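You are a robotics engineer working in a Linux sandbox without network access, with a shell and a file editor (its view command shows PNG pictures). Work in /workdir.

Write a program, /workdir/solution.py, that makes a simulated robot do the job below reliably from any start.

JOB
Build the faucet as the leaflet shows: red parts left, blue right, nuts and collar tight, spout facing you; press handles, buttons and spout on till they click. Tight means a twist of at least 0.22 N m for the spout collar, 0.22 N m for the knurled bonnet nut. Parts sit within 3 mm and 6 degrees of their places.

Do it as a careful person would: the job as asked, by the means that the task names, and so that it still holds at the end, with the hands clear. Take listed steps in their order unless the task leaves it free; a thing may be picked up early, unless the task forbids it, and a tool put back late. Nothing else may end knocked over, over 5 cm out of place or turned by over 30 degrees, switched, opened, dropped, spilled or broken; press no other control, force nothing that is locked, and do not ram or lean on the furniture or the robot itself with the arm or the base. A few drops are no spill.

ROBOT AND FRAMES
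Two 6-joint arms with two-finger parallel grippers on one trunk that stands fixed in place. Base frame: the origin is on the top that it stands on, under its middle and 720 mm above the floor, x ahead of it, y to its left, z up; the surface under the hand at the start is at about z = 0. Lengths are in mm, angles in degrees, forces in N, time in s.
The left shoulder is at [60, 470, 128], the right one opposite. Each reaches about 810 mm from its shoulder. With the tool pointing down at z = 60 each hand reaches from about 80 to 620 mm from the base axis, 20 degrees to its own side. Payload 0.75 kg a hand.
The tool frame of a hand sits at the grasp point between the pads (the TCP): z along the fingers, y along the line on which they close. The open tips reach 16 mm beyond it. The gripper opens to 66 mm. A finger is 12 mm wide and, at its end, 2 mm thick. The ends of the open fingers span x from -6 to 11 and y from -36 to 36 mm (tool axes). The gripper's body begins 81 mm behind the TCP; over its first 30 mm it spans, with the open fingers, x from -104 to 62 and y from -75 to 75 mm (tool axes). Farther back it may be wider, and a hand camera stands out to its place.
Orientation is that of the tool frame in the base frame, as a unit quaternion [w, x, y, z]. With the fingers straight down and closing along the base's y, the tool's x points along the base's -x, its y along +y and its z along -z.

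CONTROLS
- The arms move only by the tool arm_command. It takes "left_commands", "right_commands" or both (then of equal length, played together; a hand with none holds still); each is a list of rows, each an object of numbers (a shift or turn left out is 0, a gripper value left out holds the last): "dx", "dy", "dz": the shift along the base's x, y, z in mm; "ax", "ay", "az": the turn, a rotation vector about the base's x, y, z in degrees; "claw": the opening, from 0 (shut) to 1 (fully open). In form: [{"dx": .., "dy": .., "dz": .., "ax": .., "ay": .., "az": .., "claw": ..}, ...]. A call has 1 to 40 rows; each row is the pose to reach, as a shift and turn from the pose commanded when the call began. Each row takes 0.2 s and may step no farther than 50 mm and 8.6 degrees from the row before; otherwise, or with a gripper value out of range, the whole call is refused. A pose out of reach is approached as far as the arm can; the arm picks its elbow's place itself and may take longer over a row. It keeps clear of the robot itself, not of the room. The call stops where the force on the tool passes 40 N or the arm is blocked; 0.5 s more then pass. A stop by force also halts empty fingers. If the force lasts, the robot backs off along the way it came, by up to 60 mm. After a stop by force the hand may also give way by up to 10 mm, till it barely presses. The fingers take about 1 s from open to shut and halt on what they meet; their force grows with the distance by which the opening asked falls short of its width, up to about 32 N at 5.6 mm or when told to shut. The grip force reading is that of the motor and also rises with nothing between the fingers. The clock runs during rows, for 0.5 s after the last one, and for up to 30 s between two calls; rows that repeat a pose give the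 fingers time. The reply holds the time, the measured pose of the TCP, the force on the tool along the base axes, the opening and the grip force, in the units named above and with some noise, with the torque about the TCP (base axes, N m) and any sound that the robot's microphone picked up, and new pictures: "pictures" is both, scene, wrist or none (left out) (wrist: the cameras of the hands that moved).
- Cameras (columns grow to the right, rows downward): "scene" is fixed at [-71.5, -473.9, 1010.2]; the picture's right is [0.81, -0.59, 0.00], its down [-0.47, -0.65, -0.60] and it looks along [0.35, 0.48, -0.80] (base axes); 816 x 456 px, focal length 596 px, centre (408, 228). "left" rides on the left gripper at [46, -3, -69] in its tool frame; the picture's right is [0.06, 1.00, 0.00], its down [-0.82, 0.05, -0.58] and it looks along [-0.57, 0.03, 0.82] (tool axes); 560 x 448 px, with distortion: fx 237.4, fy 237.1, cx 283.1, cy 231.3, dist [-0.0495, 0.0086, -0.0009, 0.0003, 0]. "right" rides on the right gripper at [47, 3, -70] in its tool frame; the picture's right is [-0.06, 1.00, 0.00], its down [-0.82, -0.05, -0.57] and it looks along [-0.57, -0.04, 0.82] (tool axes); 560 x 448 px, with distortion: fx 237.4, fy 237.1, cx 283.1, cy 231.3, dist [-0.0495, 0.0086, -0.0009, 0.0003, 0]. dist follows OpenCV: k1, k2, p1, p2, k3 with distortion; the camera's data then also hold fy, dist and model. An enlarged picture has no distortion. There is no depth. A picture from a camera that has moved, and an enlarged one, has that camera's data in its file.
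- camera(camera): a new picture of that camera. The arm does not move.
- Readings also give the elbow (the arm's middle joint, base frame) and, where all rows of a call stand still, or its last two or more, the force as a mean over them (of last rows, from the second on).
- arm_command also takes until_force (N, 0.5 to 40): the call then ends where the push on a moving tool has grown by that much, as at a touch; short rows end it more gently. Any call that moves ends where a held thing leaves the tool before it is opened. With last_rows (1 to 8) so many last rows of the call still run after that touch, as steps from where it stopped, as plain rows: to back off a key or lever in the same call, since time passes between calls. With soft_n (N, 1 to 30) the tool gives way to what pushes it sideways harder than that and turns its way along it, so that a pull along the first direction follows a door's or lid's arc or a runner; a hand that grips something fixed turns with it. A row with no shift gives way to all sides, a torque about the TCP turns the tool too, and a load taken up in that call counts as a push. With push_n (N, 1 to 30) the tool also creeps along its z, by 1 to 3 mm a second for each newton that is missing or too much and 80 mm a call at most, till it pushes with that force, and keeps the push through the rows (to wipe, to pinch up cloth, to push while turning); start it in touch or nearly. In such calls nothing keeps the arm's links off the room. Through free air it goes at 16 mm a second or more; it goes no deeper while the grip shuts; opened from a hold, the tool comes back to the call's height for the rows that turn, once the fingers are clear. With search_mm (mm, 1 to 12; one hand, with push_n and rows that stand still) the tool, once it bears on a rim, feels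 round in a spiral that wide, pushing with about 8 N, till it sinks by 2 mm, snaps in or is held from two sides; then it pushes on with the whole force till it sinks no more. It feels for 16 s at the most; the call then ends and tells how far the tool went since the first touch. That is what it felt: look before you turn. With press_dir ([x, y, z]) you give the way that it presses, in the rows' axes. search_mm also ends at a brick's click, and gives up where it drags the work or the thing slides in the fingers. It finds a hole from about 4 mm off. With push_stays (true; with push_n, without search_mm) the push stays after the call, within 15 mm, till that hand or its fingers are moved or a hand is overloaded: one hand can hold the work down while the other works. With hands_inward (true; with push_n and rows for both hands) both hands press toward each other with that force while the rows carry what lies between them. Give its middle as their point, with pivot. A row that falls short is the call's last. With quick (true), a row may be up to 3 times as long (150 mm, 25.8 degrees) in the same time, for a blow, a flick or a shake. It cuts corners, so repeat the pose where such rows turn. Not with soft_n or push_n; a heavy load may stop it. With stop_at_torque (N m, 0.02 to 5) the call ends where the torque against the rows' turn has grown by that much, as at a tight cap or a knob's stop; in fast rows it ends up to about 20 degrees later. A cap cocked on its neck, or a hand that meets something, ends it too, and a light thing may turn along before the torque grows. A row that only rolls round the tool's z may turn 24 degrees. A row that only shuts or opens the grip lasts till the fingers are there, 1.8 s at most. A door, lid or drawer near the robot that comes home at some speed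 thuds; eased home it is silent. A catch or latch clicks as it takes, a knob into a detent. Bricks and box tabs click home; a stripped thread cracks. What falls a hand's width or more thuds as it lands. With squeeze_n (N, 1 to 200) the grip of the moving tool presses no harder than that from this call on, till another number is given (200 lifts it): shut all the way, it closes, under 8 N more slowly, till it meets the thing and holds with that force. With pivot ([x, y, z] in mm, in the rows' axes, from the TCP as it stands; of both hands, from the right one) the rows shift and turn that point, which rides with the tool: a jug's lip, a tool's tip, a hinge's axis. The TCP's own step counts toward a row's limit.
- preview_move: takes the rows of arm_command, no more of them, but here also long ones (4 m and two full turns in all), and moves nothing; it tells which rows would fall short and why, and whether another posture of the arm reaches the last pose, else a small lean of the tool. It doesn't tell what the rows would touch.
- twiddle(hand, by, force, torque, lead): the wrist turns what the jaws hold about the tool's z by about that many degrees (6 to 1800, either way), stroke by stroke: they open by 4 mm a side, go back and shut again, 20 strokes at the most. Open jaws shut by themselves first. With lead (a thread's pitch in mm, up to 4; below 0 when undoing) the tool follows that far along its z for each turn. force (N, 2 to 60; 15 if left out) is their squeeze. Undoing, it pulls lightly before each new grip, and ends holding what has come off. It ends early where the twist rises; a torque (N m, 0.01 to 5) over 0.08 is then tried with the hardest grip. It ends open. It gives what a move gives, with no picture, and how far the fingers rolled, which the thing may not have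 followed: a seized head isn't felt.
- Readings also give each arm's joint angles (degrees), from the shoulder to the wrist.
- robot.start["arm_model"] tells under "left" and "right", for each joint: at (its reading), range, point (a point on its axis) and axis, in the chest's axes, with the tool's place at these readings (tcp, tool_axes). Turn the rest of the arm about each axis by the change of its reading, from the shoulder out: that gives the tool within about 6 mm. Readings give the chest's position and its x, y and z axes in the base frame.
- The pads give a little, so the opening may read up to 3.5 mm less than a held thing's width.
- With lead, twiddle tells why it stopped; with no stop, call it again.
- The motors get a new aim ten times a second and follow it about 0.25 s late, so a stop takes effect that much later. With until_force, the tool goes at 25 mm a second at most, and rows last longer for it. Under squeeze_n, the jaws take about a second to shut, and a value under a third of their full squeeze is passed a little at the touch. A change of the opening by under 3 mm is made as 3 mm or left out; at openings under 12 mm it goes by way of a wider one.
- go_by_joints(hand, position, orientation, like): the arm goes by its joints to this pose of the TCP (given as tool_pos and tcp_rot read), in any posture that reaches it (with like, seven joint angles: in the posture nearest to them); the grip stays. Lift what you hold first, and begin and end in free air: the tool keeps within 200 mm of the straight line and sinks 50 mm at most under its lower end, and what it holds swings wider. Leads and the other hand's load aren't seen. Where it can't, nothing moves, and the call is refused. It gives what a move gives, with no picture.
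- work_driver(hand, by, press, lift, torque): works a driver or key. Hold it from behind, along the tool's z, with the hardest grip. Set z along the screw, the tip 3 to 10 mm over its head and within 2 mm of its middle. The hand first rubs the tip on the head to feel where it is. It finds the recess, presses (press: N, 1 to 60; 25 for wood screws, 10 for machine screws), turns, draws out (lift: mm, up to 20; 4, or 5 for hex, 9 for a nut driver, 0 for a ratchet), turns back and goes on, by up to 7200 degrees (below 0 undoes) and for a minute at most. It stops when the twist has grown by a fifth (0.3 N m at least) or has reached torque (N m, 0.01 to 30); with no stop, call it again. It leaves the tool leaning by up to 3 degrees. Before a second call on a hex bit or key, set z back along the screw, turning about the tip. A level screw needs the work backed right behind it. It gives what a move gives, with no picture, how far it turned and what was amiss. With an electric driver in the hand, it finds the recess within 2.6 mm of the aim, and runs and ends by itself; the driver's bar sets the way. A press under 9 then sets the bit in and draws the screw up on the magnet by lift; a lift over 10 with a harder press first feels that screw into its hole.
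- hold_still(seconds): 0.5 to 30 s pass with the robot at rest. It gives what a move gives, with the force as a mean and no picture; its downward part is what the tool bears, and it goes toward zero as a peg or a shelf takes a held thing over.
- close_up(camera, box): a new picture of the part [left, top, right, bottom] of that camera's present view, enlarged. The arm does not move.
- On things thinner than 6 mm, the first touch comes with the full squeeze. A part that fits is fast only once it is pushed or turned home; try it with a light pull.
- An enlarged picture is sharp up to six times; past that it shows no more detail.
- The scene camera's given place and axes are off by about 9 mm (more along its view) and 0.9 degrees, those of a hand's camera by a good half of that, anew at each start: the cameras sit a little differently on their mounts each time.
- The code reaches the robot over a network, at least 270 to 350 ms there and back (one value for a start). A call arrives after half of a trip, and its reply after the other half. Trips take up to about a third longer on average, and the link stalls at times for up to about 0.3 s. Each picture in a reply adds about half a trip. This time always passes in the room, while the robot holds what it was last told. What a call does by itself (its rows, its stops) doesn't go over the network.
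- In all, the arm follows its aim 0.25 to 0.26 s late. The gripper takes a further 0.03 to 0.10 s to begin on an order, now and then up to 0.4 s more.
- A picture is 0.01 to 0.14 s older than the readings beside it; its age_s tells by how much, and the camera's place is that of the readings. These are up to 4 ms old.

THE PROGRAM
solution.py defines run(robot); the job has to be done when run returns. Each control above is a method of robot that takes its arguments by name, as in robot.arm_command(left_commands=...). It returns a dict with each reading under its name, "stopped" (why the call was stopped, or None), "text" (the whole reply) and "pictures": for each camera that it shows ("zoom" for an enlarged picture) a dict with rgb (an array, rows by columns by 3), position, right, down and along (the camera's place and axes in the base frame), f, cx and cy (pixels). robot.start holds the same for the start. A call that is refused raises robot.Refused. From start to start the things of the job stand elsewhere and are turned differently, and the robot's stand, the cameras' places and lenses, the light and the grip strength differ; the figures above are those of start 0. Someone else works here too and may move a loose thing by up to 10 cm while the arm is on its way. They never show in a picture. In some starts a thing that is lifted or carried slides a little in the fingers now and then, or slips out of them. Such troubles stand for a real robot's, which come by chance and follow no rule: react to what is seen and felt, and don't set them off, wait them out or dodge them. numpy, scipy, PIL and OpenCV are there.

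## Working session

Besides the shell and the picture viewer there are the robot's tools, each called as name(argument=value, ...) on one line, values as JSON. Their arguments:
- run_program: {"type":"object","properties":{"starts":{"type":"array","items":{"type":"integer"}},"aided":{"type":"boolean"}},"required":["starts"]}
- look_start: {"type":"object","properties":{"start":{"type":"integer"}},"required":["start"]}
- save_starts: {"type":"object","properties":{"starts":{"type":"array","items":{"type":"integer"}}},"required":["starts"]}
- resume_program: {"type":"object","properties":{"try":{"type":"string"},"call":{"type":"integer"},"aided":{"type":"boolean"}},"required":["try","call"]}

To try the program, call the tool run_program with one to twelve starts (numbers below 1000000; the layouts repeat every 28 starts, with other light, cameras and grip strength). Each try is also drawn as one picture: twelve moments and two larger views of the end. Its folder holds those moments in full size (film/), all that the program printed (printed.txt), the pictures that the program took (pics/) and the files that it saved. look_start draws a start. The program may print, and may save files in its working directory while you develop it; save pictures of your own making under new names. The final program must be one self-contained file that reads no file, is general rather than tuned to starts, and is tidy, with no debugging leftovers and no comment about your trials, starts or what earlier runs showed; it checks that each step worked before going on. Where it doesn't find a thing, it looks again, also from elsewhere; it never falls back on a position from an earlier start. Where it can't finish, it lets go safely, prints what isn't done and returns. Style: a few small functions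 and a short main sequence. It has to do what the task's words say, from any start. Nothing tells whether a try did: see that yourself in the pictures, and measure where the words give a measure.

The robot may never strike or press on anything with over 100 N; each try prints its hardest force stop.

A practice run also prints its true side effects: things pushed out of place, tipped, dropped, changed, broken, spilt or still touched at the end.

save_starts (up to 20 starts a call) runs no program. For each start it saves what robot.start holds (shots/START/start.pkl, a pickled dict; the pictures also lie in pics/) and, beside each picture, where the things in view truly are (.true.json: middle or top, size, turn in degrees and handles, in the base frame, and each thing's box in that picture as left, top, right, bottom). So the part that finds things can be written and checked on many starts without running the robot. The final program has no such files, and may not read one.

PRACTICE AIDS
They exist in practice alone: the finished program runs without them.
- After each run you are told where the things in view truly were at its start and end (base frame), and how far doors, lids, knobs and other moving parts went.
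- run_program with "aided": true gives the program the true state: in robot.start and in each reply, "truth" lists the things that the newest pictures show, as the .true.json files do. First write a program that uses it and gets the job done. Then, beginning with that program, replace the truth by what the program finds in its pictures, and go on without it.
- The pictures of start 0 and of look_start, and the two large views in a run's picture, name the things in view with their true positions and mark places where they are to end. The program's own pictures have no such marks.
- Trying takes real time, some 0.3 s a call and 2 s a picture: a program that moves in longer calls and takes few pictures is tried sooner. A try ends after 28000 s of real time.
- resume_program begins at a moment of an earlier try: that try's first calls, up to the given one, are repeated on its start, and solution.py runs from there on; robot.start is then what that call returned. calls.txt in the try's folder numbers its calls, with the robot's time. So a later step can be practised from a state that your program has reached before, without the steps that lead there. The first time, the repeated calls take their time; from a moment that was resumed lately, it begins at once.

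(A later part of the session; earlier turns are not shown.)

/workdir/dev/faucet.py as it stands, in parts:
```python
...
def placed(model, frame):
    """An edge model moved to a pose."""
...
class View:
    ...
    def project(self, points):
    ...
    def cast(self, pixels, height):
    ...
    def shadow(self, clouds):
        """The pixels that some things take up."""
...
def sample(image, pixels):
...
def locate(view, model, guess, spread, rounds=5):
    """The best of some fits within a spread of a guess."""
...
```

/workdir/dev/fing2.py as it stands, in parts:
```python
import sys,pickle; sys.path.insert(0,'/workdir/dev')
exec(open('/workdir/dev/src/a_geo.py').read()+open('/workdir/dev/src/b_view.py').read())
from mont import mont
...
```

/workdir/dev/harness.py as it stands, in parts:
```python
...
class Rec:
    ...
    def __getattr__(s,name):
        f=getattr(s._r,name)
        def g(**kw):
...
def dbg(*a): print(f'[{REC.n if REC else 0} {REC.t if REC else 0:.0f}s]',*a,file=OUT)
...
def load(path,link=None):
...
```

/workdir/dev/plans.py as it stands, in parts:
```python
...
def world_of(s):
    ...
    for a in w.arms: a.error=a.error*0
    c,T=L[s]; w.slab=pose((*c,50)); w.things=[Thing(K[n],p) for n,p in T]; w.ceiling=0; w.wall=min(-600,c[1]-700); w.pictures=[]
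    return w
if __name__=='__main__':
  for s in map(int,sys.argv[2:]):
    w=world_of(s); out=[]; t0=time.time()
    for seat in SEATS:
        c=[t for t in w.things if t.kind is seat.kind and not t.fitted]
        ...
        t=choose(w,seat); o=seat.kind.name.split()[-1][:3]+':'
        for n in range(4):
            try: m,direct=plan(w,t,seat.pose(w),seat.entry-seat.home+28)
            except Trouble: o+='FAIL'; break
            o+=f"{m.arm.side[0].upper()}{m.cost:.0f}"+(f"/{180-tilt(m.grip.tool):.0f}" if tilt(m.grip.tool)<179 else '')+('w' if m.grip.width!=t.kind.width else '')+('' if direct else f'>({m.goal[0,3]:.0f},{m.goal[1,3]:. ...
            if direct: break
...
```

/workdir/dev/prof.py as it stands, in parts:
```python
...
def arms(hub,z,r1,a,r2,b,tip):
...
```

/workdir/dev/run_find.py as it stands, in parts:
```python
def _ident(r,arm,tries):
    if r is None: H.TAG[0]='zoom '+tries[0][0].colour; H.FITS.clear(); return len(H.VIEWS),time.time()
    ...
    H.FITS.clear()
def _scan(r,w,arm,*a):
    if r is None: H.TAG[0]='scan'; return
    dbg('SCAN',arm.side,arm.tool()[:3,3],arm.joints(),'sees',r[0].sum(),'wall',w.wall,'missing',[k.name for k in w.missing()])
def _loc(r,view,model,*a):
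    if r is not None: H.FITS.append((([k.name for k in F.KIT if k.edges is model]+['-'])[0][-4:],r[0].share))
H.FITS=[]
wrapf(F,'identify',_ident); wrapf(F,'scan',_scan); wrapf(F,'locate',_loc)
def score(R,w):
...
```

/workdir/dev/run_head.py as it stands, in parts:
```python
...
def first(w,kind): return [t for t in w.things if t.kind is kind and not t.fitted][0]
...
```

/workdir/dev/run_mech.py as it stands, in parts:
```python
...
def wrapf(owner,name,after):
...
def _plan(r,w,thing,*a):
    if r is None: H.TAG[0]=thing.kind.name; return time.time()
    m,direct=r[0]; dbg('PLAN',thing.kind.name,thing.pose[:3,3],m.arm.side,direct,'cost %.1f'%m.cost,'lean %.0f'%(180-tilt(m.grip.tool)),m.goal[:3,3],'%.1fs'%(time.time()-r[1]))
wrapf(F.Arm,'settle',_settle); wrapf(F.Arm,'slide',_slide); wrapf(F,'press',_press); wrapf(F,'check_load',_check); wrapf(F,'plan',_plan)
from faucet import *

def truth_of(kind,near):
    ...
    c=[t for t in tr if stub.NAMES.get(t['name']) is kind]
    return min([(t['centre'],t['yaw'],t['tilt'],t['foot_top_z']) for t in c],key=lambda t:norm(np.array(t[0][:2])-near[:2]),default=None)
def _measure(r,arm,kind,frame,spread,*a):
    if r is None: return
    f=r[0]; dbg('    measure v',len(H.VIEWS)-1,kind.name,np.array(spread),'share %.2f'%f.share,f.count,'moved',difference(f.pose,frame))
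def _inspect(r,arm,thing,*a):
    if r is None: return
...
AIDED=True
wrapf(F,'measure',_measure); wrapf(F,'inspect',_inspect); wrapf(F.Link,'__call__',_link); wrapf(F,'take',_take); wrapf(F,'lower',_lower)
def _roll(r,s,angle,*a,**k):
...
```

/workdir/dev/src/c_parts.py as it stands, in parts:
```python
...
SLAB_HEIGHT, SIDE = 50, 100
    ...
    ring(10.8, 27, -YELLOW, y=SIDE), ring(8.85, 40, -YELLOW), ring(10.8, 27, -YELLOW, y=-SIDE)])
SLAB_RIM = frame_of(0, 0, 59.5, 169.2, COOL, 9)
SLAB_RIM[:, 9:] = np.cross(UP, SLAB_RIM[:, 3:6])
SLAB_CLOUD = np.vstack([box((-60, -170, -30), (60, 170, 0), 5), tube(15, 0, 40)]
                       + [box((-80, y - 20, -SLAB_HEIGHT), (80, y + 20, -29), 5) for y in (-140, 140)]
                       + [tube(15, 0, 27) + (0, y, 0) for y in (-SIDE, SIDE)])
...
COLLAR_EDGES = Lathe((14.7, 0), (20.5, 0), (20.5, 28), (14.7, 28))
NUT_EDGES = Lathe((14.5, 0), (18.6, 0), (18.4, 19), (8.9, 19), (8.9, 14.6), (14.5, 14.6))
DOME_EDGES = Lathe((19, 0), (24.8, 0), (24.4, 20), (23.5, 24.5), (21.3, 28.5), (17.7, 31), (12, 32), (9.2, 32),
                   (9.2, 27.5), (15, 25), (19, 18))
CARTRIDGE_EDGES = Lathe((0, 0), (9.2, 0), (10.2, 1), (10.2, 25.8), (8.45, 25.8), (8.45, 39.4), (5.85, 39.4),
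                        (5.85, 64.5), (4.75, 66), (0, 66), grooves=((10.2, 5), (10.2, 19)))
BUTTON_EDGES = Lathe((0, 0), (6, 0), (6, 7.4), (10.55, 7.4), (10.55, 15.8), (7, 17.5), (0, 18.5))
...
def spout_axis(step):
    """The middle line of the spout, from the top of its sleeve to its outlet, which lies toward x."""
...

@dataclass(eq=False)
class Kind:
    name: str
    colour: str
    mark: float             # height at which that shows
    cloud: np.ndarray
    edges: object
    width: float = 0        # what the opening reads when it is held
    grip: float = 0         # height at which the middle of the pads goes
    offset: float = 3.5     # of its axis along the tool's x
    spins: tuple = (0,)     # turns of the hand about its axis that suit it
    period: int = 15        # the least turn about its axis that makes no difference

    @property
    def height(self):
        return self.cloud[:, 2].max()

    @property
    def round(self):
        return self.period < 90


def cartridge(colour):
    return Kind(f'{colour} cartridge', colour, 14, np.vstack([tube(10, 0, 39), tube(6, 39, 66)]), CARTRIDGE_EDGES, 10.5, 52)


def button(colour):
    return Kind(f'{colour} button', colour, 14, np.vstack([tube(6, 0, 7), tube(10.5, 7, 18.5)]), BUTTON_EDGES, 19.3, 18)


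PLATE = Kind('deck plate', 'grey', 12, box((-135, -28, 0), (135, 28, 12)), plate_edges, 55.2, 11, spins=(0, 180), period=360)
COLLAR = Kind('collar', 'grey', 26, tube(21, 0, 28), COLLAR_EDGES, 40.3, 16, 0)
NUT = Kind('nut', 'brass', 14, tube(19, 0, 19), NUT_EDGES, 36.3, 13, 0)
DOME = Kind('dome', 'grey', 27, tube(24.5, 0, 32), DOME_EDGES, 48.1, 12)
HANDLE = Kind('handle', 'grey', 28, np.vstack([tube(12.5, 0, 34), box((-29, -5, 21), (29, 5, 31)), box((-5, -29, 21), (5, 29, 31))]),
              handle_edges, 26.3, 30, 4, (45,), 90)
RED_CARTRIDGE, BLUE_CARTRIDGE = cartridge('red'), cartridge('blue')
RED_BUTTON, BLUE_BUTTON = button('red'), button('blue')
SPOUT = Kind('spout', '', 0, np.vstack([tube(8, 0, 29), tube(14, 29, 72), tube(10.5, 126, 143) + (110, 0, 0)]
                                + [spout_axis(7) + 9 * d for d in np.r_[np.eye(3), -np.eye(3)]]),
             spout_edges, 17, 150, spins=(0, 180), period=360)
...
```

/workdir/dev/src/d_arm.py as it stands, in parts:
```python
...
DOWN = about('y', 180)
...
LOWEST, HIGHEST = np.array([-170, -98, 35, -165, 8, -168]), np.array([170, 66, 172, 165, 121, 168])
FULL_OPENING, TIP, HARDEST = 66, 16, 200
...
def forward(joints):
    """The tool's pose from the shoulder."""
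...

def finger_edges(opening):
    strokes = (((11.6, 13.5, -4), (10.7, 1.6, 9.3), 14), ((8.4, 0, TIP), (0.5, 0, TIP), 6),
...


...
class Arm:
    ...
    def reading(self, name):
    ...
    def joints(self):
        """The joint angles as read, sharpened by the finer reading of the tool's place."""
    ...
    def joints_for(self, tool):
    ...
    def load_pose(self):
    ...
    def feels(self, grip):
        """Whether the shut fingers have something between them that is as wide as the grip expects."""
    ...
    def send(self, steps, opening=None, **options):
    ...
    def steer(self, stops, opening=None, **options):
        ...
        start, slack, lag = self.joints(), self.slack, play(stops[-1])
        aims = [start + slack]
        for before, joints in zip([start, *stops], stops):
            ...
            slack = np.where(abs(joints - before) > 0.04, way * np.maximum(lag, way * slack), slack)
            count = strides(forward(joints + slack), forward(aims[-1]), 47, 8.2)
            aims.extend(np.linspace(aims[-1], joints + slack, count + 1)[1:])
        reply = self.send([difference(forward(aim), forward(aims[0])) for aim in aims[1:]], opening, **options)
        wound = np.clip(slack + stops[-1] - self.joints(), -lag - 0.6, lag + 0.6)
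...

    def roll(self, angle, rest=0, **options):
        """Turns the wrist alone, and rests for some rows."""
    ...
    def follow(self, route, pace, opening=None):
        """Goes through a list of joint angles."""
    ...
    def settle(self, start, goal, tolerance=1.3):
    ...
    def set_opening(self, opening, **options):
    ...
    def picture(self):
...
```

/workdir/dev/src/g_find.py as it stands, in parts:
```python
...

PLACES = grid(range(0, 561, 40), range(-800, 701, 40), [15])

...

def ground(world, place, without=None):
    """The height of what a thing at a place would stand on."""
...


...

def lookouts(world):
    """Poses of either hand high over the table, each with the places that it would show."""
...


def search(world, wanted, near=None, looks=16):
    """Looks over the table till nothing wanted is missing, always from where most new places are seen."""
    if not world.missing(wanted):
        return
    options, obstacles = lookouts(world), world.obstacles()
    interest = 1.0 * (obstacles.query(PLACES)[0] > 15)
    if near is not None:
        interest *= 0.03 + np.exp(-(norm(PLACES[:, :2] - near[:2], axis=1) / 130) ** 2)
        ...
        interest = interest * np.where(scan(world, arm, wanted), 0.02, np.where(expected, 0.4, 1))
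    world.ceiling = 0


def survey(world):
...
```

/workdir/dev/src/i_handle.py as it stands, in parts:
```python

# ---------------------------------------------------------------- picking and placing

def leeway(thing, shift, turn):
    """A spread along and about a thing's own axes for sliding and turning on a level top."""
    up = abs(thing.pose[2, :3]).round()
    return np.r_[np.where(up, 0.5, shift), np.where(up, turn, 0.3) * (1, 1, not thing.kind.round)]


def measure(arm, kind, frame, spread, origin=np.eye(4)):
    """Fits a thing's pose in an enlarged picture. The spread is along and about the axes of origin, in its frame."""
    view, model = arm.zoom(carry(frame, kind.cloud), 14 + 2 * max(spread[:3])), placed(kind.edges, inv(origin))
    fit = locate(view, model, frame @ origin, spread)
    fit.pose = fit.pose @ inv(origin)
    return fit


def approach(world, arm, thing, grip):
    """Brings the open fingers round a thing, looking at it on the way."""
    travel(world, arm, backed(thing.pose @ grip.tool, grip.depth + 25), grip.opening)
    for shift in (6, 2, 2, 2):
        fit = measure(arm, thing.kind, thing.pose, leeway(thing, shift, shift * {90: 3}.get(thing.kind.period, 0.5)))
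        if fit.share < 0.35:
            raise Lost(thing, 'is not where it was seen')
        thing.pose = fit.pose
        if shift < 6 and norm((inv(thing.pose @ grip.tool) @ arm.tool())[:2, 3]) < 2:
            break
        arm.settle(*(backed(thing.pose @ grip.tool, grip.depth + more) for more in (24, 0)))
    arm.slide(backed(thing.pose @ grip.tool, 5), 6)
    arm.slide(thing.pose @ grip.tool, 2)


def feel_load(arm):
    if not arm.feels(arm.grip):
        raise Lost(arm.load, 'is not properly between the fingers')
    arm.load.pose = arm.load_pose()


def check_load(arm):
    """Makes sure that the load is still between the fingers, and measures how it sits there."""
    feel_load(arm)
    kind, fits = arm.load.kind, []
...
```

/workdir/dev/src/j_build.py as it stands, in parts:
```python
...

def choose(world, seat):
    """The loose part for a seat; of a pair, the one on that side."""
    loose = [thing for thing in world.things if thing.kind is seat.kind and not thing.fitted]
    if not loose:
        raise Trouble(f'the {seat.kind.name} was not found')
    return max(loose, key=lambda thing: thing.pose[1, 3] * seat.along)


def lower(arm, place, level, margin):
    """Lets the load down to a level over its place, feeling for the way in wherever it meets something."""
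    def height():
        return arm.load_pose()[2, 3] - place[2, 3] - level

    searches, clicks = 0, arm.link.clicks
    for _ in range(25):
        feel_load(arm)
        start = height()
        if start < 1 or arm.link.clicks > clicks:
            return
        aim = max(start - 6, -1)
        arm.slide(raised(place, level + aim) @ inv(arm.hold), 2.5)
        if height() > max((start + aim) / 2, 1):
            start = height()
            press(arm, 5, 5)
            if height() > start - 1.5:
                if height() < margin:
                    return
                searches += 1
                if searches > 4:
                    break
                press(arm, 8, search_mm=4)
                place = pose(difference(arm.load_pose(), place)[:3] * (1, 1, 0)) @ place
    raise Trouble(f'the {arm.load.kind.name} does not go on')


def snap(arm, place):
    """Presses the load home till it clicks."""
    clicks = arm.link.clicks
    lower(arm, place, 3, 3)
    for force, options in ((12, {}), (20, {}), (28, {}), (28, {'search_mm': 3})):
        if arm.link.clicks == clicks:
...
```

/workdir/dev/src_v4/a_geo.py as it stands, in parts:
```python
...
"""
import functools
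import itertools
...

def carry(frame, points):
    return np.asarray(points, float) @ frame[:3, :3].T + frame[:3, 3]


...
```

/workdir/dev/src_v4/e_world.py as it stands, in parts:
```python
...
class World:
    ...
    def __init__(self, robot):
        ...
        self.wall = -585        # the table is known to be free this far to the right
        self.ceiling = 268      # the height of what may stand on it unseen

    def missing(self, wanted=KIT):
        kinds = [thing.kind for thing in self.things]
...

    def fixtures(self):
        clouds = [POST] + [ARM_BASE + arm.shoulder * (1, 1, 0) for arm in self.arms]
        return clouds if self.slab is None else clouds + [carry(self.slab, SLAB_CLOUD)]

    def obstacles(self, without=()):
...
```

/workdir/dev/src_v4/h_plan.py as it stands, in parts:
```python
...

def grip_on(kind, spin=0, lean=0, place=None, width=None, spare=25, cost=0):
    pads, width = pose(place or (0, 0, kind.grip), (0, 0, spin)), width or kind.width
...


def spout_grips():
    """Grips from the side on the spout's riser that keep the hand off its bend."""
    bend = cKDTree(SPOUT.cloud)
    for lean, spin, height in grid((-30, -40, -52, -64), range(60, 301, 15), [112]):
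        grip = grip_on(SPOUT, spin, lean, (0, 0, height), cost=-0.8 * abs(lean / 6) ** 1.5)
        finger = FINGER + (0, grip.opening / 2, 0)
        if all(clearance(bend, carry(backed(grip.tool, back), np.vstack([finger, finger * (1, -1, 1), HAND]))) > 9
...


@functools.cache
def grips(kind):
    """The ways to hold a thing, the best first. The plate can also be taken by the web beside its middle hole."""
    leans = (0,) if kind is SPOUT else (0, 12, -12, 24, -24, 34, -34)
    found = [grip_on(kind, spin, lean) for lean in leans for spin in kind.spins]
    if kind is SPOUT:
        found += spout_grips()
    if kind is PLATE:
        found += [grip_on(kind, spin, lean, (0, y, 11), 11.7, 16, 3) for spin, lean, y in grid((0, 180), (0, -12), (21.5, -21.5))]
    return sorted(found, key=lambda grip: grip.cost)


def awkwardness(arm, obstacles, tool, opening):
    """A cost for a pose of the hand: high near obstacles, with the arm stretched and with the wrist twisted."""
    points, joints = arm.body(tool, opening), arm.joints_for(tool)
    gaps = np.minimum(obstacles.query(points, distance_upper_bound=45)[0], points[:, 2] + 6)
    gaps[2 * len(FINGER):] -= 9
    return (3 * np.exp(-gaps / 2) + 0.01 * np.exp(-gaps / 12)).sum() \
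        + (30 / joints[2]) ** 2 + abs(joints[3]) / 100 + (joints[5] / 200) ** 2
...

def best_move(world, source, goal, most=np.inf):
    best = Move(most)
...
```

View /workdir/out/s.jpg

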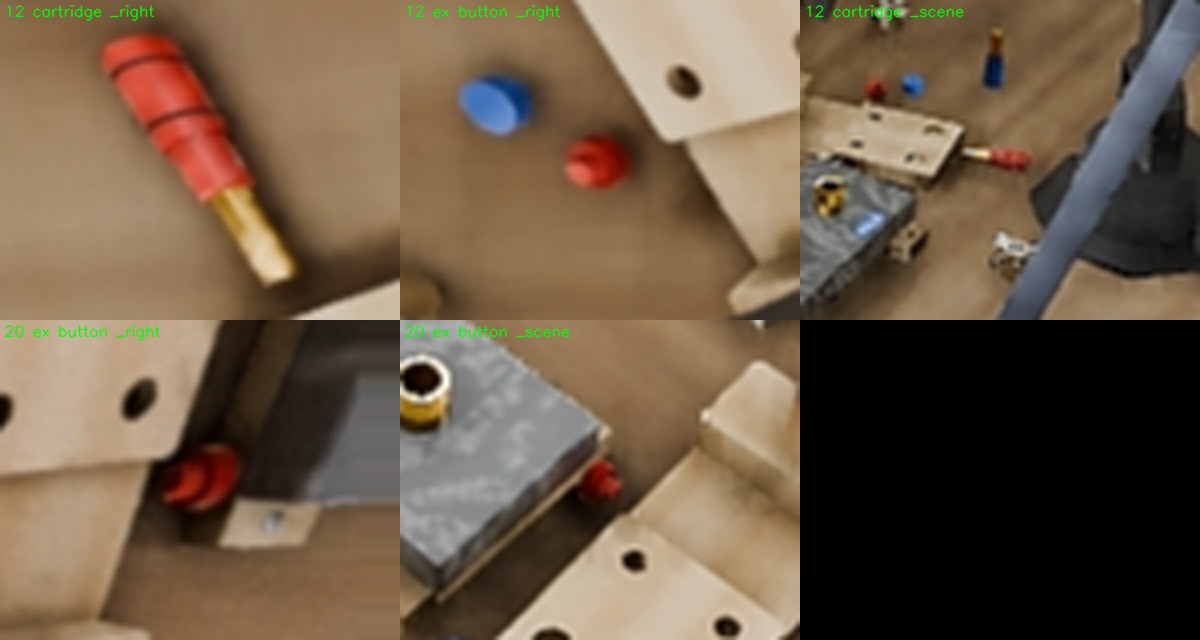

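```bash
cd /workdir/dev; python3 - <<'EOF'
def sub(f,a,b):
    s=open(f).read(); assert s.count(a)==1,(f,a,s.count(a)); open(f,'w').write(s.replace(a,b))
def cut(f,a,b,new):
    s=open(f).read(); i=s.index(a); j=s.index(b,i) if b else len(s); open(f,'w').write(s[:i]+new+s[j:])
C='src/c_parts.py'
cut(C,'@dataclass(eq=False)\nclass Kind',None,'''@dataclass(eq=False)
class Kind:
    name: str
    colour: str
    mark: float             # height at which that shows
    cloud: np.ndarray
    edges: object
    grip: tuple = ()        # height for the middle of the pads, and the opening that is read there
    waist: tuple = ()       # the same for turning it over
    rests: tuple = (0,)     # leans of its axis at which it can rest
    offset: float = 3.5     # of its axis along the tool's x
    spins: tuple = (0,)     # turns of the hand about its axis that suit it
    period: int = 15        # the least turn about its axis that makes no difference

    @property
    def height(self):
        return self.cloud[:, 2].max()

    @property
    def round(self):
        return self.period < 90

    def rest(self, frame):
        return min(self.rests, key=lambda lean: abs(lean - tilt(frame)))

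    def middle(self, frame):
        """The point about which it turns on a level top."""
        return carry(frame, (0, 0, self.height / 2 * (self.rest(frame) > 0)))

    def resting(self, place, bearing=0, lean=0):
        """Its pose on a level top, with its middle over a place."""
        frame = about('z', bearing) @ about('y', lean) @ about('z', self.spins[0] * (lean > 0))
        return pose(place - np.r_[self.middle(frame)[:2], carry(frame, self.cloud)[:, 2].min()]) @ frame


def cartridge(colour):
    return Kind(f'{colour} cartridge', colour, 14, np.vstack([tube(10, 0, 39), tube(6, 39, 66)]), CARTRIDGE_EDGES,
                (52, 10.5), (19, 19.4), (0, 90))


def button(colour):
    return Kind(f'{colour} button', colour, 14, np.vstack([tube(6, 0, 7), tube(10.5, 7, 18.5)]), BUTTON_EDGES,
                (18, 19.3), (11, 19.3), (0, 90, 180))


PLATE = Kind('deck plate', 'grey', 12, box((-135, -28, 0), (135, 28, 12)), plate_edges, (11, 55.2), spins=(0, 180), period=360)
COLLAR = Kind('collar', 'grey', 26, tube(21, 0, 28), COLLAR_EDGES, (16, 40.3), (14, 40.3), (0, 90), 0)
NUT = Kind('nut', 'brass', 14, tube(19, 0, 19), NUT_EDGES, (13, 36.3), (9.5, 36.3), (0, 90, 180), 0)
DOME = Kind('dome', 'grey', 27, tube(24.5, 0, 32), DOME_EDGES, (12, 48.1), (13, 48.1), (0, 90, 180))
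HANDLE_CLOUD = np.vstack([tube(12.5, 0, 34), box((-29, -5, 21), (29, 5, 31)), box((-5, -29, 21), (5, 29, 31))])
HANDLE = Kind('handle', 'grey', 28, HANDLE_CLOUD, handle_edges, (30, 26.3), (26, 30), (0, 67, 180), 4, (45,), 90)
RED_CARTRIDGE, BLUE_CARTRIDGE = cartridge('red'), cartridge('blue')
RED_BUTTON, BLUE_BUTTON = button('red'), button('blue')
SPOUT_CLOUD = np.vstack([tube(8, 0, 29), tube(14, 29, 72), tube(10.5, 126, 143) + (110, 0, 0)]
                        + [spout_axis(7) + 9 * side for side in np.r_[np.eye(3), -np.eye(3)]])
SPOUT = Kind('spout', '', 0, SPOUT_CLOUD, spout_edges, (150, 17), spins=(180,), period=360)
BLOCK_CLOUD = np.vstack([box((-110, -50, 0), (-2, 50, 22)), box((-2, -50, 0), (56, 50, 12)), box((56, -50, 0), (108, 50, 39))])
BLOCK = Kind('block', 'pale', 25, BLOCK_CLOUD, block_edges, period=360)
LEAFLET_CLOUD = np.array([(x + (134 - x) * z / 265, y, z) for x, y, z in grid((0, 193), range(-210, 211, 10), range(0, 271, 9))])
LEAFLET = Kind('leaflet', '', 0, LEAFLET_CLOUD, leaflet_edges)
SOCKET = pose((83, 0, 10), (0, 0, -90)) @ about('y', 2)
KIT = (BLOCK, PLATE, RED_CARTRIDGE, BLUE_CARTRIDGE, RED_BUTTON, BLUE_BUTTON, NUT, NUT, COLLAR, DOME, DOME, HANDLE, HANDLE)


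@dataclass(eq=False)
class Thing:
    kind: Kind
    pose: np.ndarray
    share: float = 1        # of its edges that were seen when it was found
    fitted: bool = False
    turned: float = 0       # how far it has been screwed on

    def cloud(self):
        return carry(self.pose, self.kind.cloud)


def fit_thing(view, kind, frame, spread, origin=np.eye(4)):
    """Fits a thing's pose. The spread is along and about the axes of origin, which is given in the thing's frame."""
    fit = locate(view, placed(kind.edges, inv(origin)), frame @ origin, spread)
    fit.pose = fit.pose @ inv(origin)
    return fit


def fit_resting(view, kind, frame, shift, rise=0.5):
    """Fits a thing that may have slid and turned on a level top."""
    lying = 0 < kind.rest(frame) < 180
    turn = shift * (3.5 if lying or kind is HANDLE else 0 if kind.round else 0.05 if kind is SPOUT else 0.4)
    return fit_thing(view, kind, frame, (shift, shift, rise, 0.3, 0.3, turn), inv(frame) @ pose(kind.middle(frame)))
''')
sub(C,"SLAB_RIM = frame_of","LABELS = np.vstack([box((-55, y - 21, -1), (-37, y + 21, 0)) for y in (-SIDE, SIDE)])\nSLAB_RIM = frame_of")
D='src/d_arm.py'
sub(D,"def finger_edges","""def sag(joints):
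    \"\"\"How far each joint's command lies above where the arm's weight leaves it.\"\"\"
    return np.array([0, -norm(forward(joints)[:2, 3]) / 430, -0.3, 0, -0.15, 0])


def finger_edges""")
sub(D,"aims = [start + slack]","aims = [start + sag(start) + slack]")
sub(D,"""            count = strides(forward(joints + slack), forward(aims[-1]), 47, 8.2)
            aims.extend(np.linspace(aims[-1], joints + slack, count + 1)[1:])
""","""            aim = joints + sag(joints) + slack
            aims.extend(np.linspace(aims[-1], aim, strides(forward(aim), forward(aims[-1]), 47, 8.2) + 1)[1:])
""")
E='src/e_world.py'
sub(E,"""        self.ceiling = 268      # the height of what may stand on it unseen
""","""        self.ceiling = 268      # the height of what may stand on it unseen
        self.lost_at = None
""")
sub(E,"""    def fixtures(self):
        clouds = [POST] + [ARM_BASE + arm.shoulder * (1, 1, 0) for arm in self.arms]
        return clouds if self.slab is None else clouds + [carry(self.slab, SLAB_CLOUD)]
""","""    def add(self, thing):
        \"\"\"Keeps a find, unless it is known already or surer ones make up the kit. The block comes with the spout.\"\"\"
        twins = [twin for twin in self.things if twin.kind is thing.kind and not twin.fitted]
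        if all(norm(twin.pose[:2, 3] - thing.pose[:2, 3]) > 45 for twin in twins):
            surplus = thing.kind not in self.missing()
            self.things += [thing] + [Thing(SPOUT, thing.pose @ SOCKET)] * (thing.kind is BLOCK and not surplus)
            if surplus:
                self.things.remove(thing if thing.kind is BLOCK else min(twins + [thing], key=lambda twin: twin.share))

    def forget(self, thing):
        if not thing.fitted:
            self.lost_at = thing.pose[:3, 3]
            self.things = [other for other in self.things if other is not thing and (thing.kind, other.kind) != (SPOUT, BLOCK)]

    def fixtures(self, slab=SLAB_CLOUD):
        clouds = [POST] + [ARM_BASE + arm.shoulder * (1, 1, 0) for arm in self.arms]
        return clouds if self.slab is None else clouds + [carry(self.slab, slab)]
""")
G='src/g_find.py'
cut(G,'def ground(','def lookouts','''def grounded(world, eye, kind, frame):
    """A pose moved along the line of sight to where the thing would rest on something."""
    tops = [thing.cloud() for thing in world.things if thing.kind in (PLATE, BLOCK)]
    tops = np.vstack(tops + [carry(world.slab, box((-60, -170, -1), (60, 170, 0)))])
    foot = np.r_[kind.middle(frame)[:2], carry(frame, kind.cloud)[:, 2].min()]
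    options = foot + np.outer(np.arange(64) - foot[2], foot - eye) / (foot - eye)[2]
    gaps = [place[2] - tops[norm(tops[:, :2] - place[:2], axis=1) < 5.7, 2].max(initial=0) for place in options]
    return pose(options[np.argmin(8 * np.abs(gaps) + abs(options[:, 2] - foot[2]))] - foot) @ frame


def guesses(view, kind, pixels):
    """Upright poses of a thing that would suit a patch of pixels."""
    centre, sides, angle = cv2.minAreaRect(view.cast(pixels, kind.mark)[:, :2].astype(np.float32))
    length, width = np.ptp(kind.cloud[:, :2], axis=0)
    if length < 100:
        return [pose((*centre, 0))] if 0.5 * length < max(sides) < length + 30 and min(sides) > 0.3 * width else []
    return [pose((*centre, 0), (0, 0, angle + 90 * quarter)) @ pose((end * (length - sides[quarter % 2]) / 2, 0, 0))
            for quarter in range(4) for end in (1, -1)
            if 90 < sides[quarter % 2] < length + 50 and -12 < sides[1 - quarter % 2] - width < 40]


def toppled(view, kind, upright):
    """The other poses in which a thing would show at the same place in a view."""
    pixel = view.project(carry(upright, [(0, 0, kind.mark)]))
    for lean in kind.rests[1:]:
        for bearing in range(0, 360, 60 if lean < 180 else 360):
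            frame = kind.resting(upright[:3, 3], bearing, lean)
            mark = carry(frame, (0, 0, min(kind.mark + 6, kind.height / 2)))
            yield pose(view.cast(pixel, mark[2])[0] - mark) @ frame


def identify(view, tries):
    """The thing that suits a view best, of some kinds at upright poses or, in doubt, toppled there; or None."""
    def best(fits):
        return max((pair for pair in fits if pair[1].share > 0.37), default=None,
                   key=lambda pair: pair[1].score * (0.8 if pair[0].rest(pair[1].pose) else 1))

    fits = [(kind, fit_resting(view, kind, guess, 7, 3)) for kind, guess in tries]
    if not best(fits) or best(fits)[1].share < DOUBT:
        fits += [(kind, fit_resting(view, kind, frame, 7, 3)) for kind, guess in tries for frame in toppled(view, kind, guess)]
    return best(fits) and Thing(best(fits)[0], best(fits)[1].pose, best(fits)[1].share)


def scan(world, arm, wanted):
    """Adds the things in a new picture to the world, and returns the places that need no other look."""
    view = arm.view(arm.picture())
    world.wall = free_width(world, view)
    table, done = table_pixels(view, world.wall + 15), in_sight(view.eye, view)
    for colour, mask in colours(view).items():
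        flat, slab = ((PLATE, BLOCK), LABELS) if colour in ('red', 'blue') else ((), SLAB_CLOUD)
        hidden = view.shadow(world.fixtures(slab) + [thing.cloud() for thing in world.things if thing.kind not in flat])
        for pixels, whole in patches(mask & table & ~hidden, table):
            tries = [(kind, guess) for kind in dict.fromkeys(KIT) if kind.colour == colour
                     for guess in guesses(view, kind, pixels)]
            if any(kind in world.missing(wanted) for kind, _ in tries):
                found = whole and identify(arm.zoom(np.vstack([carry(guess, kind.cloud) for kind, guess in tries])), tries)
                if found:
                    found.pose = grounded(world, view.eye[:3, 3], found.kind, found.pose)
                    world.add(found)
                else:
                    done &= cKDTree(view.cast(pixels, 15)).query(PLACES)[0] > 50
    return done & (sample(hidden.astype(np.uint8), view.project(PLACES)[None])[0] == 0)


''')
sub(G,"PLACES = grid(","DOUBT = 0.95\nPLACES = grid(")
sub(G,"""    if not world.missing(wanted):
        return
    options, obstacles = lookouts(world), world.obstacles()
    interest = 1.0 * (obstacles.query(PLACES)[0] > 15)
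""","""    world.ceiling = 0
    options, interest = lookouts(world), 1.0 * (world.obstacles().query(PLACES)[0] > 15)
""")
H='src/h_plan.py'
cut(H,'def grip_on','def spout_grips','''def grip_on(kind, spin, lean, height, width, aside=0, spare=25, cost=0, shift=None):
    """A grip at a height on a thing. The shift leads from the middle of the contact to the TCP."""
    pads = pose((0, aside, height), (0, 0, spin))
    tool = pads @ about('y', lean) @ DOWN @ pose(shift or (-kind.offset, 0, -8))
    depth = 45 if kind is SPOUT and lean else max(kind.height - height, 0) + 12
    return Grip(tool, pads, depth, width, min(width + spare, FULL_OPENING), cost)


''')
sub(H,"""    for lean, spin, height in grid((-30, -40, -52, -64), range(60, 301, 15), [112]):
        grip = grip_on(SPOUT, spin, lean, (0, 0, height), cost=-0.8 * abs(lean / 6) ** 1.5)
""","""    for lean, spin in grid((-30, -40, -52, -64), range(60, 301, 15)):
        grip = grip_on(SPOUT, spin, lean, 112, SPOUT.grip[1], cost=abs(lean / 17.5) ** 1.5)
""")
cut(H,'@functools.cache\ndef grips','def awkwardness','''@functools.cache
def grips(kind, upright=True):
    """The ways to hold a thing, the best first. The plate can also be taken by the web beside its middle hole."""
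    if not upright:
        found = [grip_on(kind, kind.spins[0] + spin, sign * lean, *kind.waist, cost=abs(lean - 90) / 15, shift=(-4, 0, -13))
                 for spin, sign, lean in grid([0], (1, -1), (35, 45, 55, 66, 78, 90, 102, 114, 125, 135))]
    else:
        found = [grip_on(kind, spin, lean, *kind.grip, cost=abs(lean / 6) ** 1.5)
                 for spin, lean in grid(kind.spins, [0] if kind is SPOUT else (0, 12, -12, 24, -24, 34, -34))]
    if kind is SPOUT:
        found += spout_grips()
    if kind is PLATE:
        found += [grip_on(kind, spin, lean, 11, 11.7, aside, 16, 3 - lean / 4)
                  for spin, lean, aside in grid((0, 180), (0, -12), (21.5, -21.5))]
    return sorted(found, key=lambda grip: grip.cost)


''')
sub(H,"""kind.spins[0] + spin, sign * lean, *kind.waist, cost=abs(lean - 90) / 15, shift=(-4, 0, -13))
                 for spin, sign, lean in grid([0], (1, -1), (35""","""kind.spins[0], sign * lean, *kind.waist, cost=abs(lean - 90) / 15, shift=(-4, 0, -13))
                 for sign, lean in grid((1, -1), (35""")
cut(H,'def best_move',None,'''def best_move(world, source, goals, most=np.inf):
    """The cheapest move from a site to any of some others. One on the spot must not wind the wrist past its end."""
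    best = Move(most)
    for grip, arm, goal in itertools.product(grips(source.kind, not source.kind.rest(source.frame)), world.arms, goals):
        if grip.cost < best.cost and grip.cost + source.handiest(arm, grip)[0] < best.cost:
            (first, start), (second, end) = source.handiest(arm, grip), goal.handiest(arm, grip)
            wound = abs(arm.joints_for(end @ grip.tool) - arm.joints_for(start @ grip.tool)).max()
            if wound < 170 or norm(end[:3, 3] - start[:3, 3]) > 1:
                best = min(best, Move(grip.cost + first + second, arm, grip, start, end), key=lambda move: move.cost)
    return best


def free_spots(obstacles, thing, lean):
    """Roomy sites on the table between the arms and near a thing. The spout can only be turned where it stands."""
    kind, spots, chosen = thing.kind, [], []
    if kind is SPOUT:
        return [Site(obstacles, kind, swivelled(thing.pose, angle), 0) for angle in (60, -60, 90, -90, 120, -120)]
    bearings = range(0, 360, 45) if 0 < lean < 180 else range(0, kind.period, 15)
    for x, y, bearing in grid(range(120, 480, 20), range(-500, 501, 20), bearings):
        frame = kind.resting((x, y, 0), bearing, lean)
        room = clearance(obstacles, carry(frame, kind.cloud[::4]), 110 if kind.rest(thing.pose) else 45)
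        if room > 12:
            spots.append((frame, room - np.hypot(x - 60, 470 + abs(y)) / 5, room - norm(frame[:3, 3] - thing.pose[:3, 3]) / 5))
    for merit, count in ((1, 5), (2, 7)) if not kind.rest(thing.pose) else ((1, 10), (2, 24)):
        for frame, *_ in sorted(spots, key=lambda spot: -spot[merit]):
            if len(chosen) < count and all(norm(difference(frame, other)) > 50 for other in chosen):
                chosen.append(frame)
    return [Site(obstacles, kind, frame, 30) for frame in chosen]


def plan(world, thing, place, lift):
    """The next move of a thing, and whether that is to its place. Else it goes to a spot where it can be gripped
    better, or where it is set down a quarter turn nearer to upright."""
    obstacles, kind = world.obstacles([thing]), thing.kind
    source, lean = Site(obstacles, kind, thing.pose, 45), kind.rest(thing.pose)
    goals = free_spots(obstacles, thing, kind.rests[kind.rests.index(lean) - 1]) if lean else [Site(obstacles, kind, place, lift)]
    best = direct = best_move(world, source, goals)
    for spot in free_spots(obstacles, thing, lean) if direct.cost > 9 else ():
        later = 6 + best_move(world, spot, goals, best.cost).cost
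        move = best_move(world, source, [spot], best.cost - later)
        if move.arm:
            best, move.cost = move, move.cost + later
    if best.arm is None:
        raise Trouble(f'there is no way to move the {kind.name}')
    return best, best is direct and not lean
''')
sub('src/a_geo.py',"def carry(",'''def swivelled(frame, angle):
    """A pose turned about the upright through its origin."""
    return moved(frame, np.array([0, 0, 0, 0, 0, angle]))


def carry(''')
open('src/i_handle.py','w').write('''

# ---------------------------------------------------------------- picking and placing

def look_at(arm, thing):
    return arm.zoom(thing.cloud(), 22)


def recognise(world, arm, thing):
    """Makes sure from near by that a small part is what it seemed from afar, and rests as it seemed to."""
    kind, view = thing.kind, look_at(arm, thing)
    foot = np.r_[kind.middle(thing.pose)[:2], thing.cloud()[:, 2].min()]
    tries = [(other, thing.pose if other is kind else pose(foot)) for other in dict.fromkeys(KIT)
             if other.colour == kind.colour and other.waist]
    found = identify(view, tries)
    if not found:
        raise Lost(thing, 'is not where it was seen')
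    if found.kind is not kind or abs(found.pose[:3, 2] - thing.pose[:3, 2]).max() > 0.3:
        world.forget(thing)
        world.add(found)
        raise Trouble(f'the {kind.name} is not what it seemed')


def approach(arm, thing, grip):
    """Brings the open fingers round a thing from just above it, looking at it on the way."""
    for shift in (6, 2, 2, 2):
        fit = fit_resting(look_at(arm, thing), thing.kind, thing.pose, shift)
        if fit.share < 0.35:
            raise Lost(thing, 'is not where it was seen')
        thing.pose = fit.pose
        if shift < 6 and norm((inv(thing.pose @ grip.tool) @ arm.tool())[:2, 3]) < 2:
            break
        arm.settle(*(backed(thing.pose @ grip.tool, grip.depth + more) for more in (24, 0)))
    arm.grip = grip
    arm.slide(backed(thing.pose @ grip.tool, 5), 6)
    arm.slide(thing.pose @ grip.tool, 2)


def feel_load(arm):
    arm.load.pose = arm.load_pose()
    if not arm.feels(arm.grip):
        raise Lost(arm.load, 'is not between the fingers')


def check_load(arm):
    """Makes sure that the load is still between the fingers, and measures how it sits there."""
    feel_load(arm)
    kind, view, fits = arm.load.kind, look_at(arm, arm.load), []
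    for slide, swing in ((1.5, 1.5), (6, 14)):
        if all(fit.share < 0.5 for fit in fits):
            spread = slide, 0.7, slide, 0.2, swing, {15: 0, 90: 1.5, 360: 0.1}[kind.period]
            fits.append(fit_thing(view, kind, arm.load_pose(), spread, arm.grip.pads))
    best = fits[-1] if fits[-1].score > 1.3 * fits[0].score else fits[0]
    if best.share > 0.35:
        arm.hold = inv(arm.tool()) @ best.pose


def take(world, thing, move):
    arm, grip, thing.pose = move.arm, move.grip, move.source
    travel(world, arm, backed(thing.pose @ grip.tool, grip.depth + 25), grip.opening)
    if thing.kind.waist:
        recognise(world, arm, thing)
    approach(arm, thing, grip)
    arm.set_opening(0, squeeze_n=HARDEST)
    arm.load, arm.hold, arm.origin = thing, inv(arm.tool()) @ thing.pose, thing.pose
    feel_load(arm)


def hover(world, arm, place):
    """Lifts the load and brings it to just over a place."""
    arm.slide(raised(arm.tool(), 45 if arm.load.kind is SPOUT else 30), 6)
    check_load(arm)
    travel(world, arm, raised(place, 28) @ inv(arm.hold))
    check_load(arm)
    arm.settle(*(raised(place, height) @ inv(arm.hold) for height in (25, 4)))
    feel_load(arm)


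def press(arm, force, rows=3, **options):
    return arm.send([np.zeros(6)] * rows, push_n=force, press_dir=[0, 0, -1], **options)


def lower(arm, place, level):
    """Lets the load down to a level over its place, feeling for the way in wherever it meets something."""
    def height():
        return arm.load_pose()[2, 3] - place[2, 3] - level

    searches, clicks = 0, arm.link.clicks
    for _ in range(25):
        start = height()
        if start < 1 or arm.link.clicks > clicks or not arm.feels(arm.grip):
            return
        aim = max(start - 6, -1)
        arm.slide(raised(place, level + aim) @ inv(arm.hold), 2.5)
        if height() > max((start + aim) / 2, 1):
            start = height()
            press(arm, 5, 5)
            if height() > start - 1.5 and arm.feels(arm.grip):
                if searches:
                    check_load(arm)
                if height() < 3:
                    return
                searches += 1
                if searches > 4:
                    break
                press(arm, 8, search_mm=4)
                place = pose(difference(arm.load_pose(), place)[:3] * (1, 1, 0)) @ place
    raise Trouble(f'the {arm.load.kind.name} does not go on')


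def let_go(arm):
    """Eases off, opens the fingers and draws them back."""
    if arm.load and arm.feels(arm.grip):
        press(arm, 1)
    arm.set_opening(arm.grip.opening)
    start, depth, arm.load = arm.tool(), arm.grip.depth, None
    for distance in (8, depth + 5, depth + 25):
        arm.slide(backed(start, distance), 6)
    arm.grip = None


def put_aside(world, arm, spot):
    """Sets the load down on the table, or turns the spout where it stands."""
    thing = arm.load
    if thing.kind is SPOUT:
        turn = wrap(heading(spot[:, 0]) - heading(thing.pose[:, 0]))
        arm.follow([arm.joints_for(swivelled(arm.origin, angle) @ inv(arm.hold)) for angle in np.linspace(0, turn, 9)[1:]], 5)
        thing.pose = swivelled(arm.origin, turn)
    else:
        hover(world, arm, spot)
        press(arm, 2, 6)
        thing.pose = moved(spot, difference(arm.load_pose(), spot) * (1, 1, 0, 0, 0, 1))
    let_go(arm)


def put_back(world, arm):
    """Returns the load to where it was taken."""
    arm.slide(raised(arm.tool(), max(95 - arm.load_pose()[2, 3], 0)), 6)
    hover(world, arm, raised(arm.origin, 29 * (arm.load.kind is SPOUT)))
    lower(arm, arm.origin, 0)
    arm.load.pose = arm.origin
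    let_go(arm)


def sight_spout(world, spout):
    """Finds which way the upright spout points, from where all of it can be seen."""
    arm = world.arms[int(spout.pose[1, 3] < 0)]
    travel(world, arm, viewpoint(world, arm, carry(spout.pose, (30, 0, 150)), 240, 25), FULL_OPENING)
    for angles in ([0], range(0, 360, 20)):
        frames = [swivelled(spout.pose, angle) for angle in angles]
        view = arm.zoom(np.vstack([carry(frame, SPOUT.cloud) for frame in frames]))
        fit = max((fit_thing(view, SPOUT, frame, (4, 4, 1.5, 0.7, 0.7, 7)) for frame in frames), key=lambda fit: fit.score)
        if fit.share > 0.45:
            spout.pose = fit.pose
            return
    raise Lost(spout, 'is not where it was seen')


def fetch(world, thing, place, lift):
    """Gets a thing into a hand that can put it at a place, by way of other spots if need be."""
    for _ in range(7):
        if thing.kind is SPOUT:
            sight_spout(world, thing)
        move, direct = plan(world, thing, place, lift)
        take(world, thing, move)
        if direct:
            return move
        put_aside(world, move.arm, move.goal)
    raise Trouble(f'the {thing.kind.name} could not be brought within reach')
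''')
J='src/j_build.py'
cut(J,'def choose',None,'''def choose(world, seat):
    """The loose part for a seat; of a pair, one that is on it already, or else the one on that side."""
    wanted = [BLOCK if seat.kind is SPOUT else seat.kind]
    if world.missing(wanted):
        search(world, wanted, world.lost_at)
    loose = [thing for thing in world.things if thing.kind is seat.kind and not thing.fitted]
    if not loose:
        raise Trouble(f'the {seat.kind.name} was not found')
    return max(loose, key=lambda thing: (norm(difference(thing.pose, seat.pose(world))[:2]) < 25, thing.pose[1, 3] * seat.along))


def snap(arm, place):
    """Presses the load home, harder and harder, and tells whether it clicked."""
    clicks = arm.link.clicks
    lower(arm, place, 3)
    for force, options in ((12, {}), (20, {}), (28, {}), (28, {'search_mm': 3})):
        if arm.link.clicks == clicks and arm.feels(arm.grip):
            press(arm, force, 8, **options)
    return arm.link.clicks > clicks


def inspect(arm, thing, place, rise):
    """Looks whether a part sits at a place. It may have caught on the way there, by up to a rise."""
    thing.pose = place
    view, fits = look_at(arm, thing), []
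    for height, lean in [(0, 3)] + [(height, 8) for height in np.arange(4, rise + 4, 8)]:
        if not fits or fits[0].share < 0.42:
            fits.append(fit_thing(view, thing.kind, raised(place, height), (2, 2, 3, lean, lean, 0 if thing.kind.round else 4)))
    fit = max(fits, key=lambda fit: fit.score)
    if fit.share < 0.3:
        raise Lost(thing, 'is not on its seat')
    off = difference(fit.pose, place)
    if norm(off[:2]) > 4 or off[2] > 5 or norm(off[3:5]) > 6:
        thing.pose = fit.pose
        raise Trouble(f'the {thing.kind.name} does not sit right')


def fit_part(world, seat):
    """Puts a part on its seat, and returns it."""
    thing, rise = choose(world, seat), seat.entry - seat.home
    move = fetch(world, thing, seat.pose(world), rise + 28)
    arm, place = move.arm, raised(move.goal, RUN_DOWN * (seat.joint == 'thread'))
    hover(world, arm, raised(move.goal, rise))
    clicked = snap(arm, place) if seat.joint == 'snap' else lower(arm, place, 0)
    let_go(arm)
    inspect(arm, thing, place, rise)
    if seat.joint == 'snap' and not clicked:
        raise Trouble(f'the {thing.kind.name} did not click')
    thing.fitted = True
    return thing


def nip(arm):
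    """Turns a snug ring on in small steps with the hardest grip; true once the twist is high enough."""
    arm.set_opening(0, squeeze_n=HARDEST)
    for _ in range(14):
        arm.roll(5, rest=3)
        if arm.reading('moment')[2] > TIGHT:
            return True
        if arm.joints()[5] > HIGHEST[5] - 5:
            break
    return False


def tighten(world, thing):
    """Runs a ring down its thread, stroke by stroke, till it is tight."""
    grip, site = grips(thing.kind)[0], Site(world.obstacles([thing]), thing.kind, thing.pose, 0)
    arm = min(world.arms, key=lambda arm: site.handiest(arm, grip)[0])
    thing.pose = site.handiest(arm, grip)[1]
    travel(world, arm, backed(thing.pose @ grip.tool, grip.depth + 25), grip.opening)
    approach(arm, thing, grip)
    for _ in range(12):
        start = arm.tool(np.r_[arm.joints_for(thing.pose @ grip.tool)[:5], -STROKE])
        arm.slide(backed(arm.tool(), 24))
        arm.settle(backed(start, 24), start, 2)
        arm.set_opening(0, squeeze_n=15)
        if not arm.feels(grip):
            raise Trouble(f'the {thing.kind.name} is not on its thread')
        snug = arm.roll(2 * STROKE, stop_at_torque=0.15)['stopped']
        before, thing.turned = thing.turned, thing.turned + arm.joints()[5] + STROKE
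        thing.pose = raised(thing.pose, np.ptp(np.minimum([before, thing.turned], RUN_TURN)) * -RUN_DOWN / RUN_TURN)
        if snug and thing.turned < 0.7 * RUN_TURN:
            arm.roll(-35)
        elif snug and nip(arm):
            return let_go(arm)
        arm.set_opening(grip.opening)
    raise Trouble(f'the {thing.kind.name} does not get tight')


def aim_spout(world, spout):
    """Swivels the fitted spout till it faces the robot."""
    for _ in range(4):
        sight_spout(world, spout)
        turn = wrap(heading(-world.slab[:, 0]) - heading(spout.pose[:, 0]))
        if abs(turn) < 3:
            return
        source, goal = (Site(world.obstacles([spout]), SPOUT, swivelled(spout.pose, angle), 0) for angle in (0, turn))
        move = best_move(world, source, [goal])
        if move.arm is None:
            break
        take(world, spout, move)
        put_aside(world, move.arm, move.goal)
    raise Trouble('the spout does not face the robot')


# ---------------------------------------------------------------- the job

def free_hands(world):
    """Puts back a loose part that a hand still holds, opens the fingers and draws them clear."""
    for arm in world.arms:
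        if arm.load and not arm.feels(arm.grip):
            arm.load.pose = arm.load_pose()
            world.forget(arm.load)
        elif arm.load and not arm.load.fitted:
            put_back(world, arm)
        if arm.grip:
            let_go(arm)


def persist(world, step, *arguments):
    """Does a step. After a mishap it frees the hands and does the step again."""
    for attempts_left in range(6, -1, -1):
        try:
            free_hands(world)
            return step(world, *arguments)
        except Trouble as trouble:
            if isinstance(trouble, Lost):
                world.forget(trouble.thing)
            if not attempts_left:
                raise
            print(f'Trying again: {trouble}.')


def finish(world):
    for arm in world.arms:
        park(world, arm)


def build(world, seat):
    thing = persist(world, fit_part, seat)
    if seat.joint == 'thread':
        persist(world, tighten, thing)
    if seat.kind is SPOUT:
        persist(world, aim_spout, thing)


def run(robot):
    world, to_do = World(robot), list(SEATS)
    try:
        persist(world, survey)
        while to_do:
            build(world, to_do[0])
            to_do.pop(0)
    except Trouble as trouble:
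        print(f'Giving up: {trouble}. Not done: {", ".join(seat.kind.name for seat in to_do)}.')
    with contextlib.suppress(Trouble):
        persist(world, finish)
''')
sub('src/a_geo.py','import functools','import contextlib\nimport functools')
EOF
python3 - <<'EOF'
import re
f='/workdir/dev/run_mech.py'; s=open(f).read()
i=s.index('def _measure'); j=s.index('def _inspect')
s=s[:i]+'''QUIET=[0]
def _measure(r,view,kind,frame,spread,*a):
    if r is None: return
    f=r[0]
    if QUIET[0]: H.FITS.append((kind.name[-4:]+'%d'%kind.rest(frame),f.share,f.score))
    else: dbg('    measure v',len(H.VIEWS)-1,kind.name,np.array(spread),'share %.2f'%f.share,f.count,'moved',difference(f.pose,frame))
    if hasattr(view,'index'): H.VIEWS[view.index].setdefault('fits',[]).append((kind.name,frame,f.pose,f.share,f.count))
'''+s[j:]
s=s.replace("wrapf(F,'measure',_measure)","wrapf(F,'fit_thing',_measure)")
s=s.replace("def _inspect(r,arm,thing,*a):","def _inspect(r,arm,thing,*a):")
s=s.replace("t['tilt'],t['foot_top_z']) for t in c]","t['tilt'],t['foot_top_z']) for t in c]")
s=s.replace("'lean %.0f'%(180-tilt(m.grip.tool)),m.goal[:3,3],","'lean %.0f'%(180-tilt(m.grip.tool)),m.goal[:3,3],'tilts %.0f>%.0f'%(tilt(thing.pose),tilt(m.goal)),")
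s=s.replace("f=getattr","f=getattr")
open(f,'w').write(s)
f='/workdir/dev/run_find.py'; s=open(f).read()
i=s.index('def _ident'); j=s.index('def _scan')
s=s[:i]+'''def _ident(r,view,tries):
    if r is None: H.FITS.clear(); QUIET[0]=1; return len(H.VIEWS),time.time()
    QUIET[0]=0; H.VIEWS[-1].update(tries=[(k.name,g) for k,g in tries],tag='id '+tries[0][0].colour); best={}
    for n,sh,sc in H.FITS: best[n]=max(best.get(n,(0,0)),(sc,sh))
    t=r[0]; dbg('  IDENT v',len(H.VIEWS)-1,tries[0][0].colour,tries[0][1][:2,3],'->',t and (t.kind.name,t.kind.rest(t.pose),t.pose[:3,3].round()),' '.join(f'{n}:{sh:.2f}/{sc:.0f}' for n,(sc,sh) in best.items()),'%.1fs'%(time.time()-r[1][1]))
'''+s[j:]
i=s.index('def _loc'); j=s.index('H.FITS=[]'); s=s[:i]+s[j:]
s=s.replace("; wrapf(F,'locate',_loc)","")
open(f,'w').write(s)
f='/workdir/dev/run_head.py'; s=open(f).read(); s=s.replace("from faucet import *\n","from faucet import *\n",1); open(f,'w').write(s)
f='/workdir/dev/run_mech.py'; s=open(f).read(); s=s.replace("from faucet import *\n","_run=run\nfrom faucet import *\nrun=_run\n"); open(f,'w').write(s)
f='/workdir/dev/plans.py'; s=open(f).read(); s=s.replace("m.grip.width!=t.kind.width","m.grip.width!=t.kind.grip[1]").replace("for n in range(4)","for n in range(6)").replace("{heading(m.goal[:,0]):.0f})'","{heading(m.goal[:,0]):.0f},t{tilt(m.goal):.0f})'")
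s=s.replace("w.pictures=[]\n","""w.pictures=[]
    for t in w.things:
        if s==12 and t.kind is RED_CARTRIDGE: t.pose=t.kind.resting((220,-464,0),15,90)
        if s==12 and t.kind is RED_BUTTON: t.pose=t.kind.resting((389,-503,0),0,180)
        if s==20 and t.kind is RED_BUTTON: t.pose=t.kind.resting((288,-69,0),94,90)
""")
open(f,'w').write(s)
EOF
cd /workdir; dev/mk; time dev/py dev/plans.py car,but,spo 12 20 8 9
```

```text
12 y-140 car:R6/55w>(160,-220,-30,t0)R1 car:R0 but:R7/135>(227,-507,-108,t90)R12/90>(127,-287,-108,t90)R5/45>(220,220,75,t0)L4/12 but:R1 spo:R1 39s
20 y110 car:R12/12>(120,-20,45,t0)L1 car:R1 but:R28/90>(247,-327,-108,t90)R6/45>(280,-440,15,t0)R9>(120,100,15,t0)L1 but:R4 spo:L9/52 40s
8 y-40 car:R5/12 car:R3 but:R6/12 but:R1 spo:R11>(358,-309,152,t0)R5/30 2s
9 y60 car:R7>(160,40,75,t0)L0 car:R1 but:R8>(160,40,45,t0)L1 but:R5/12 spo:R13>(399,-219,155,t0)R6/40 8s
real	1m28.713s
user	1m28.740s
sys	0m0.148s
```

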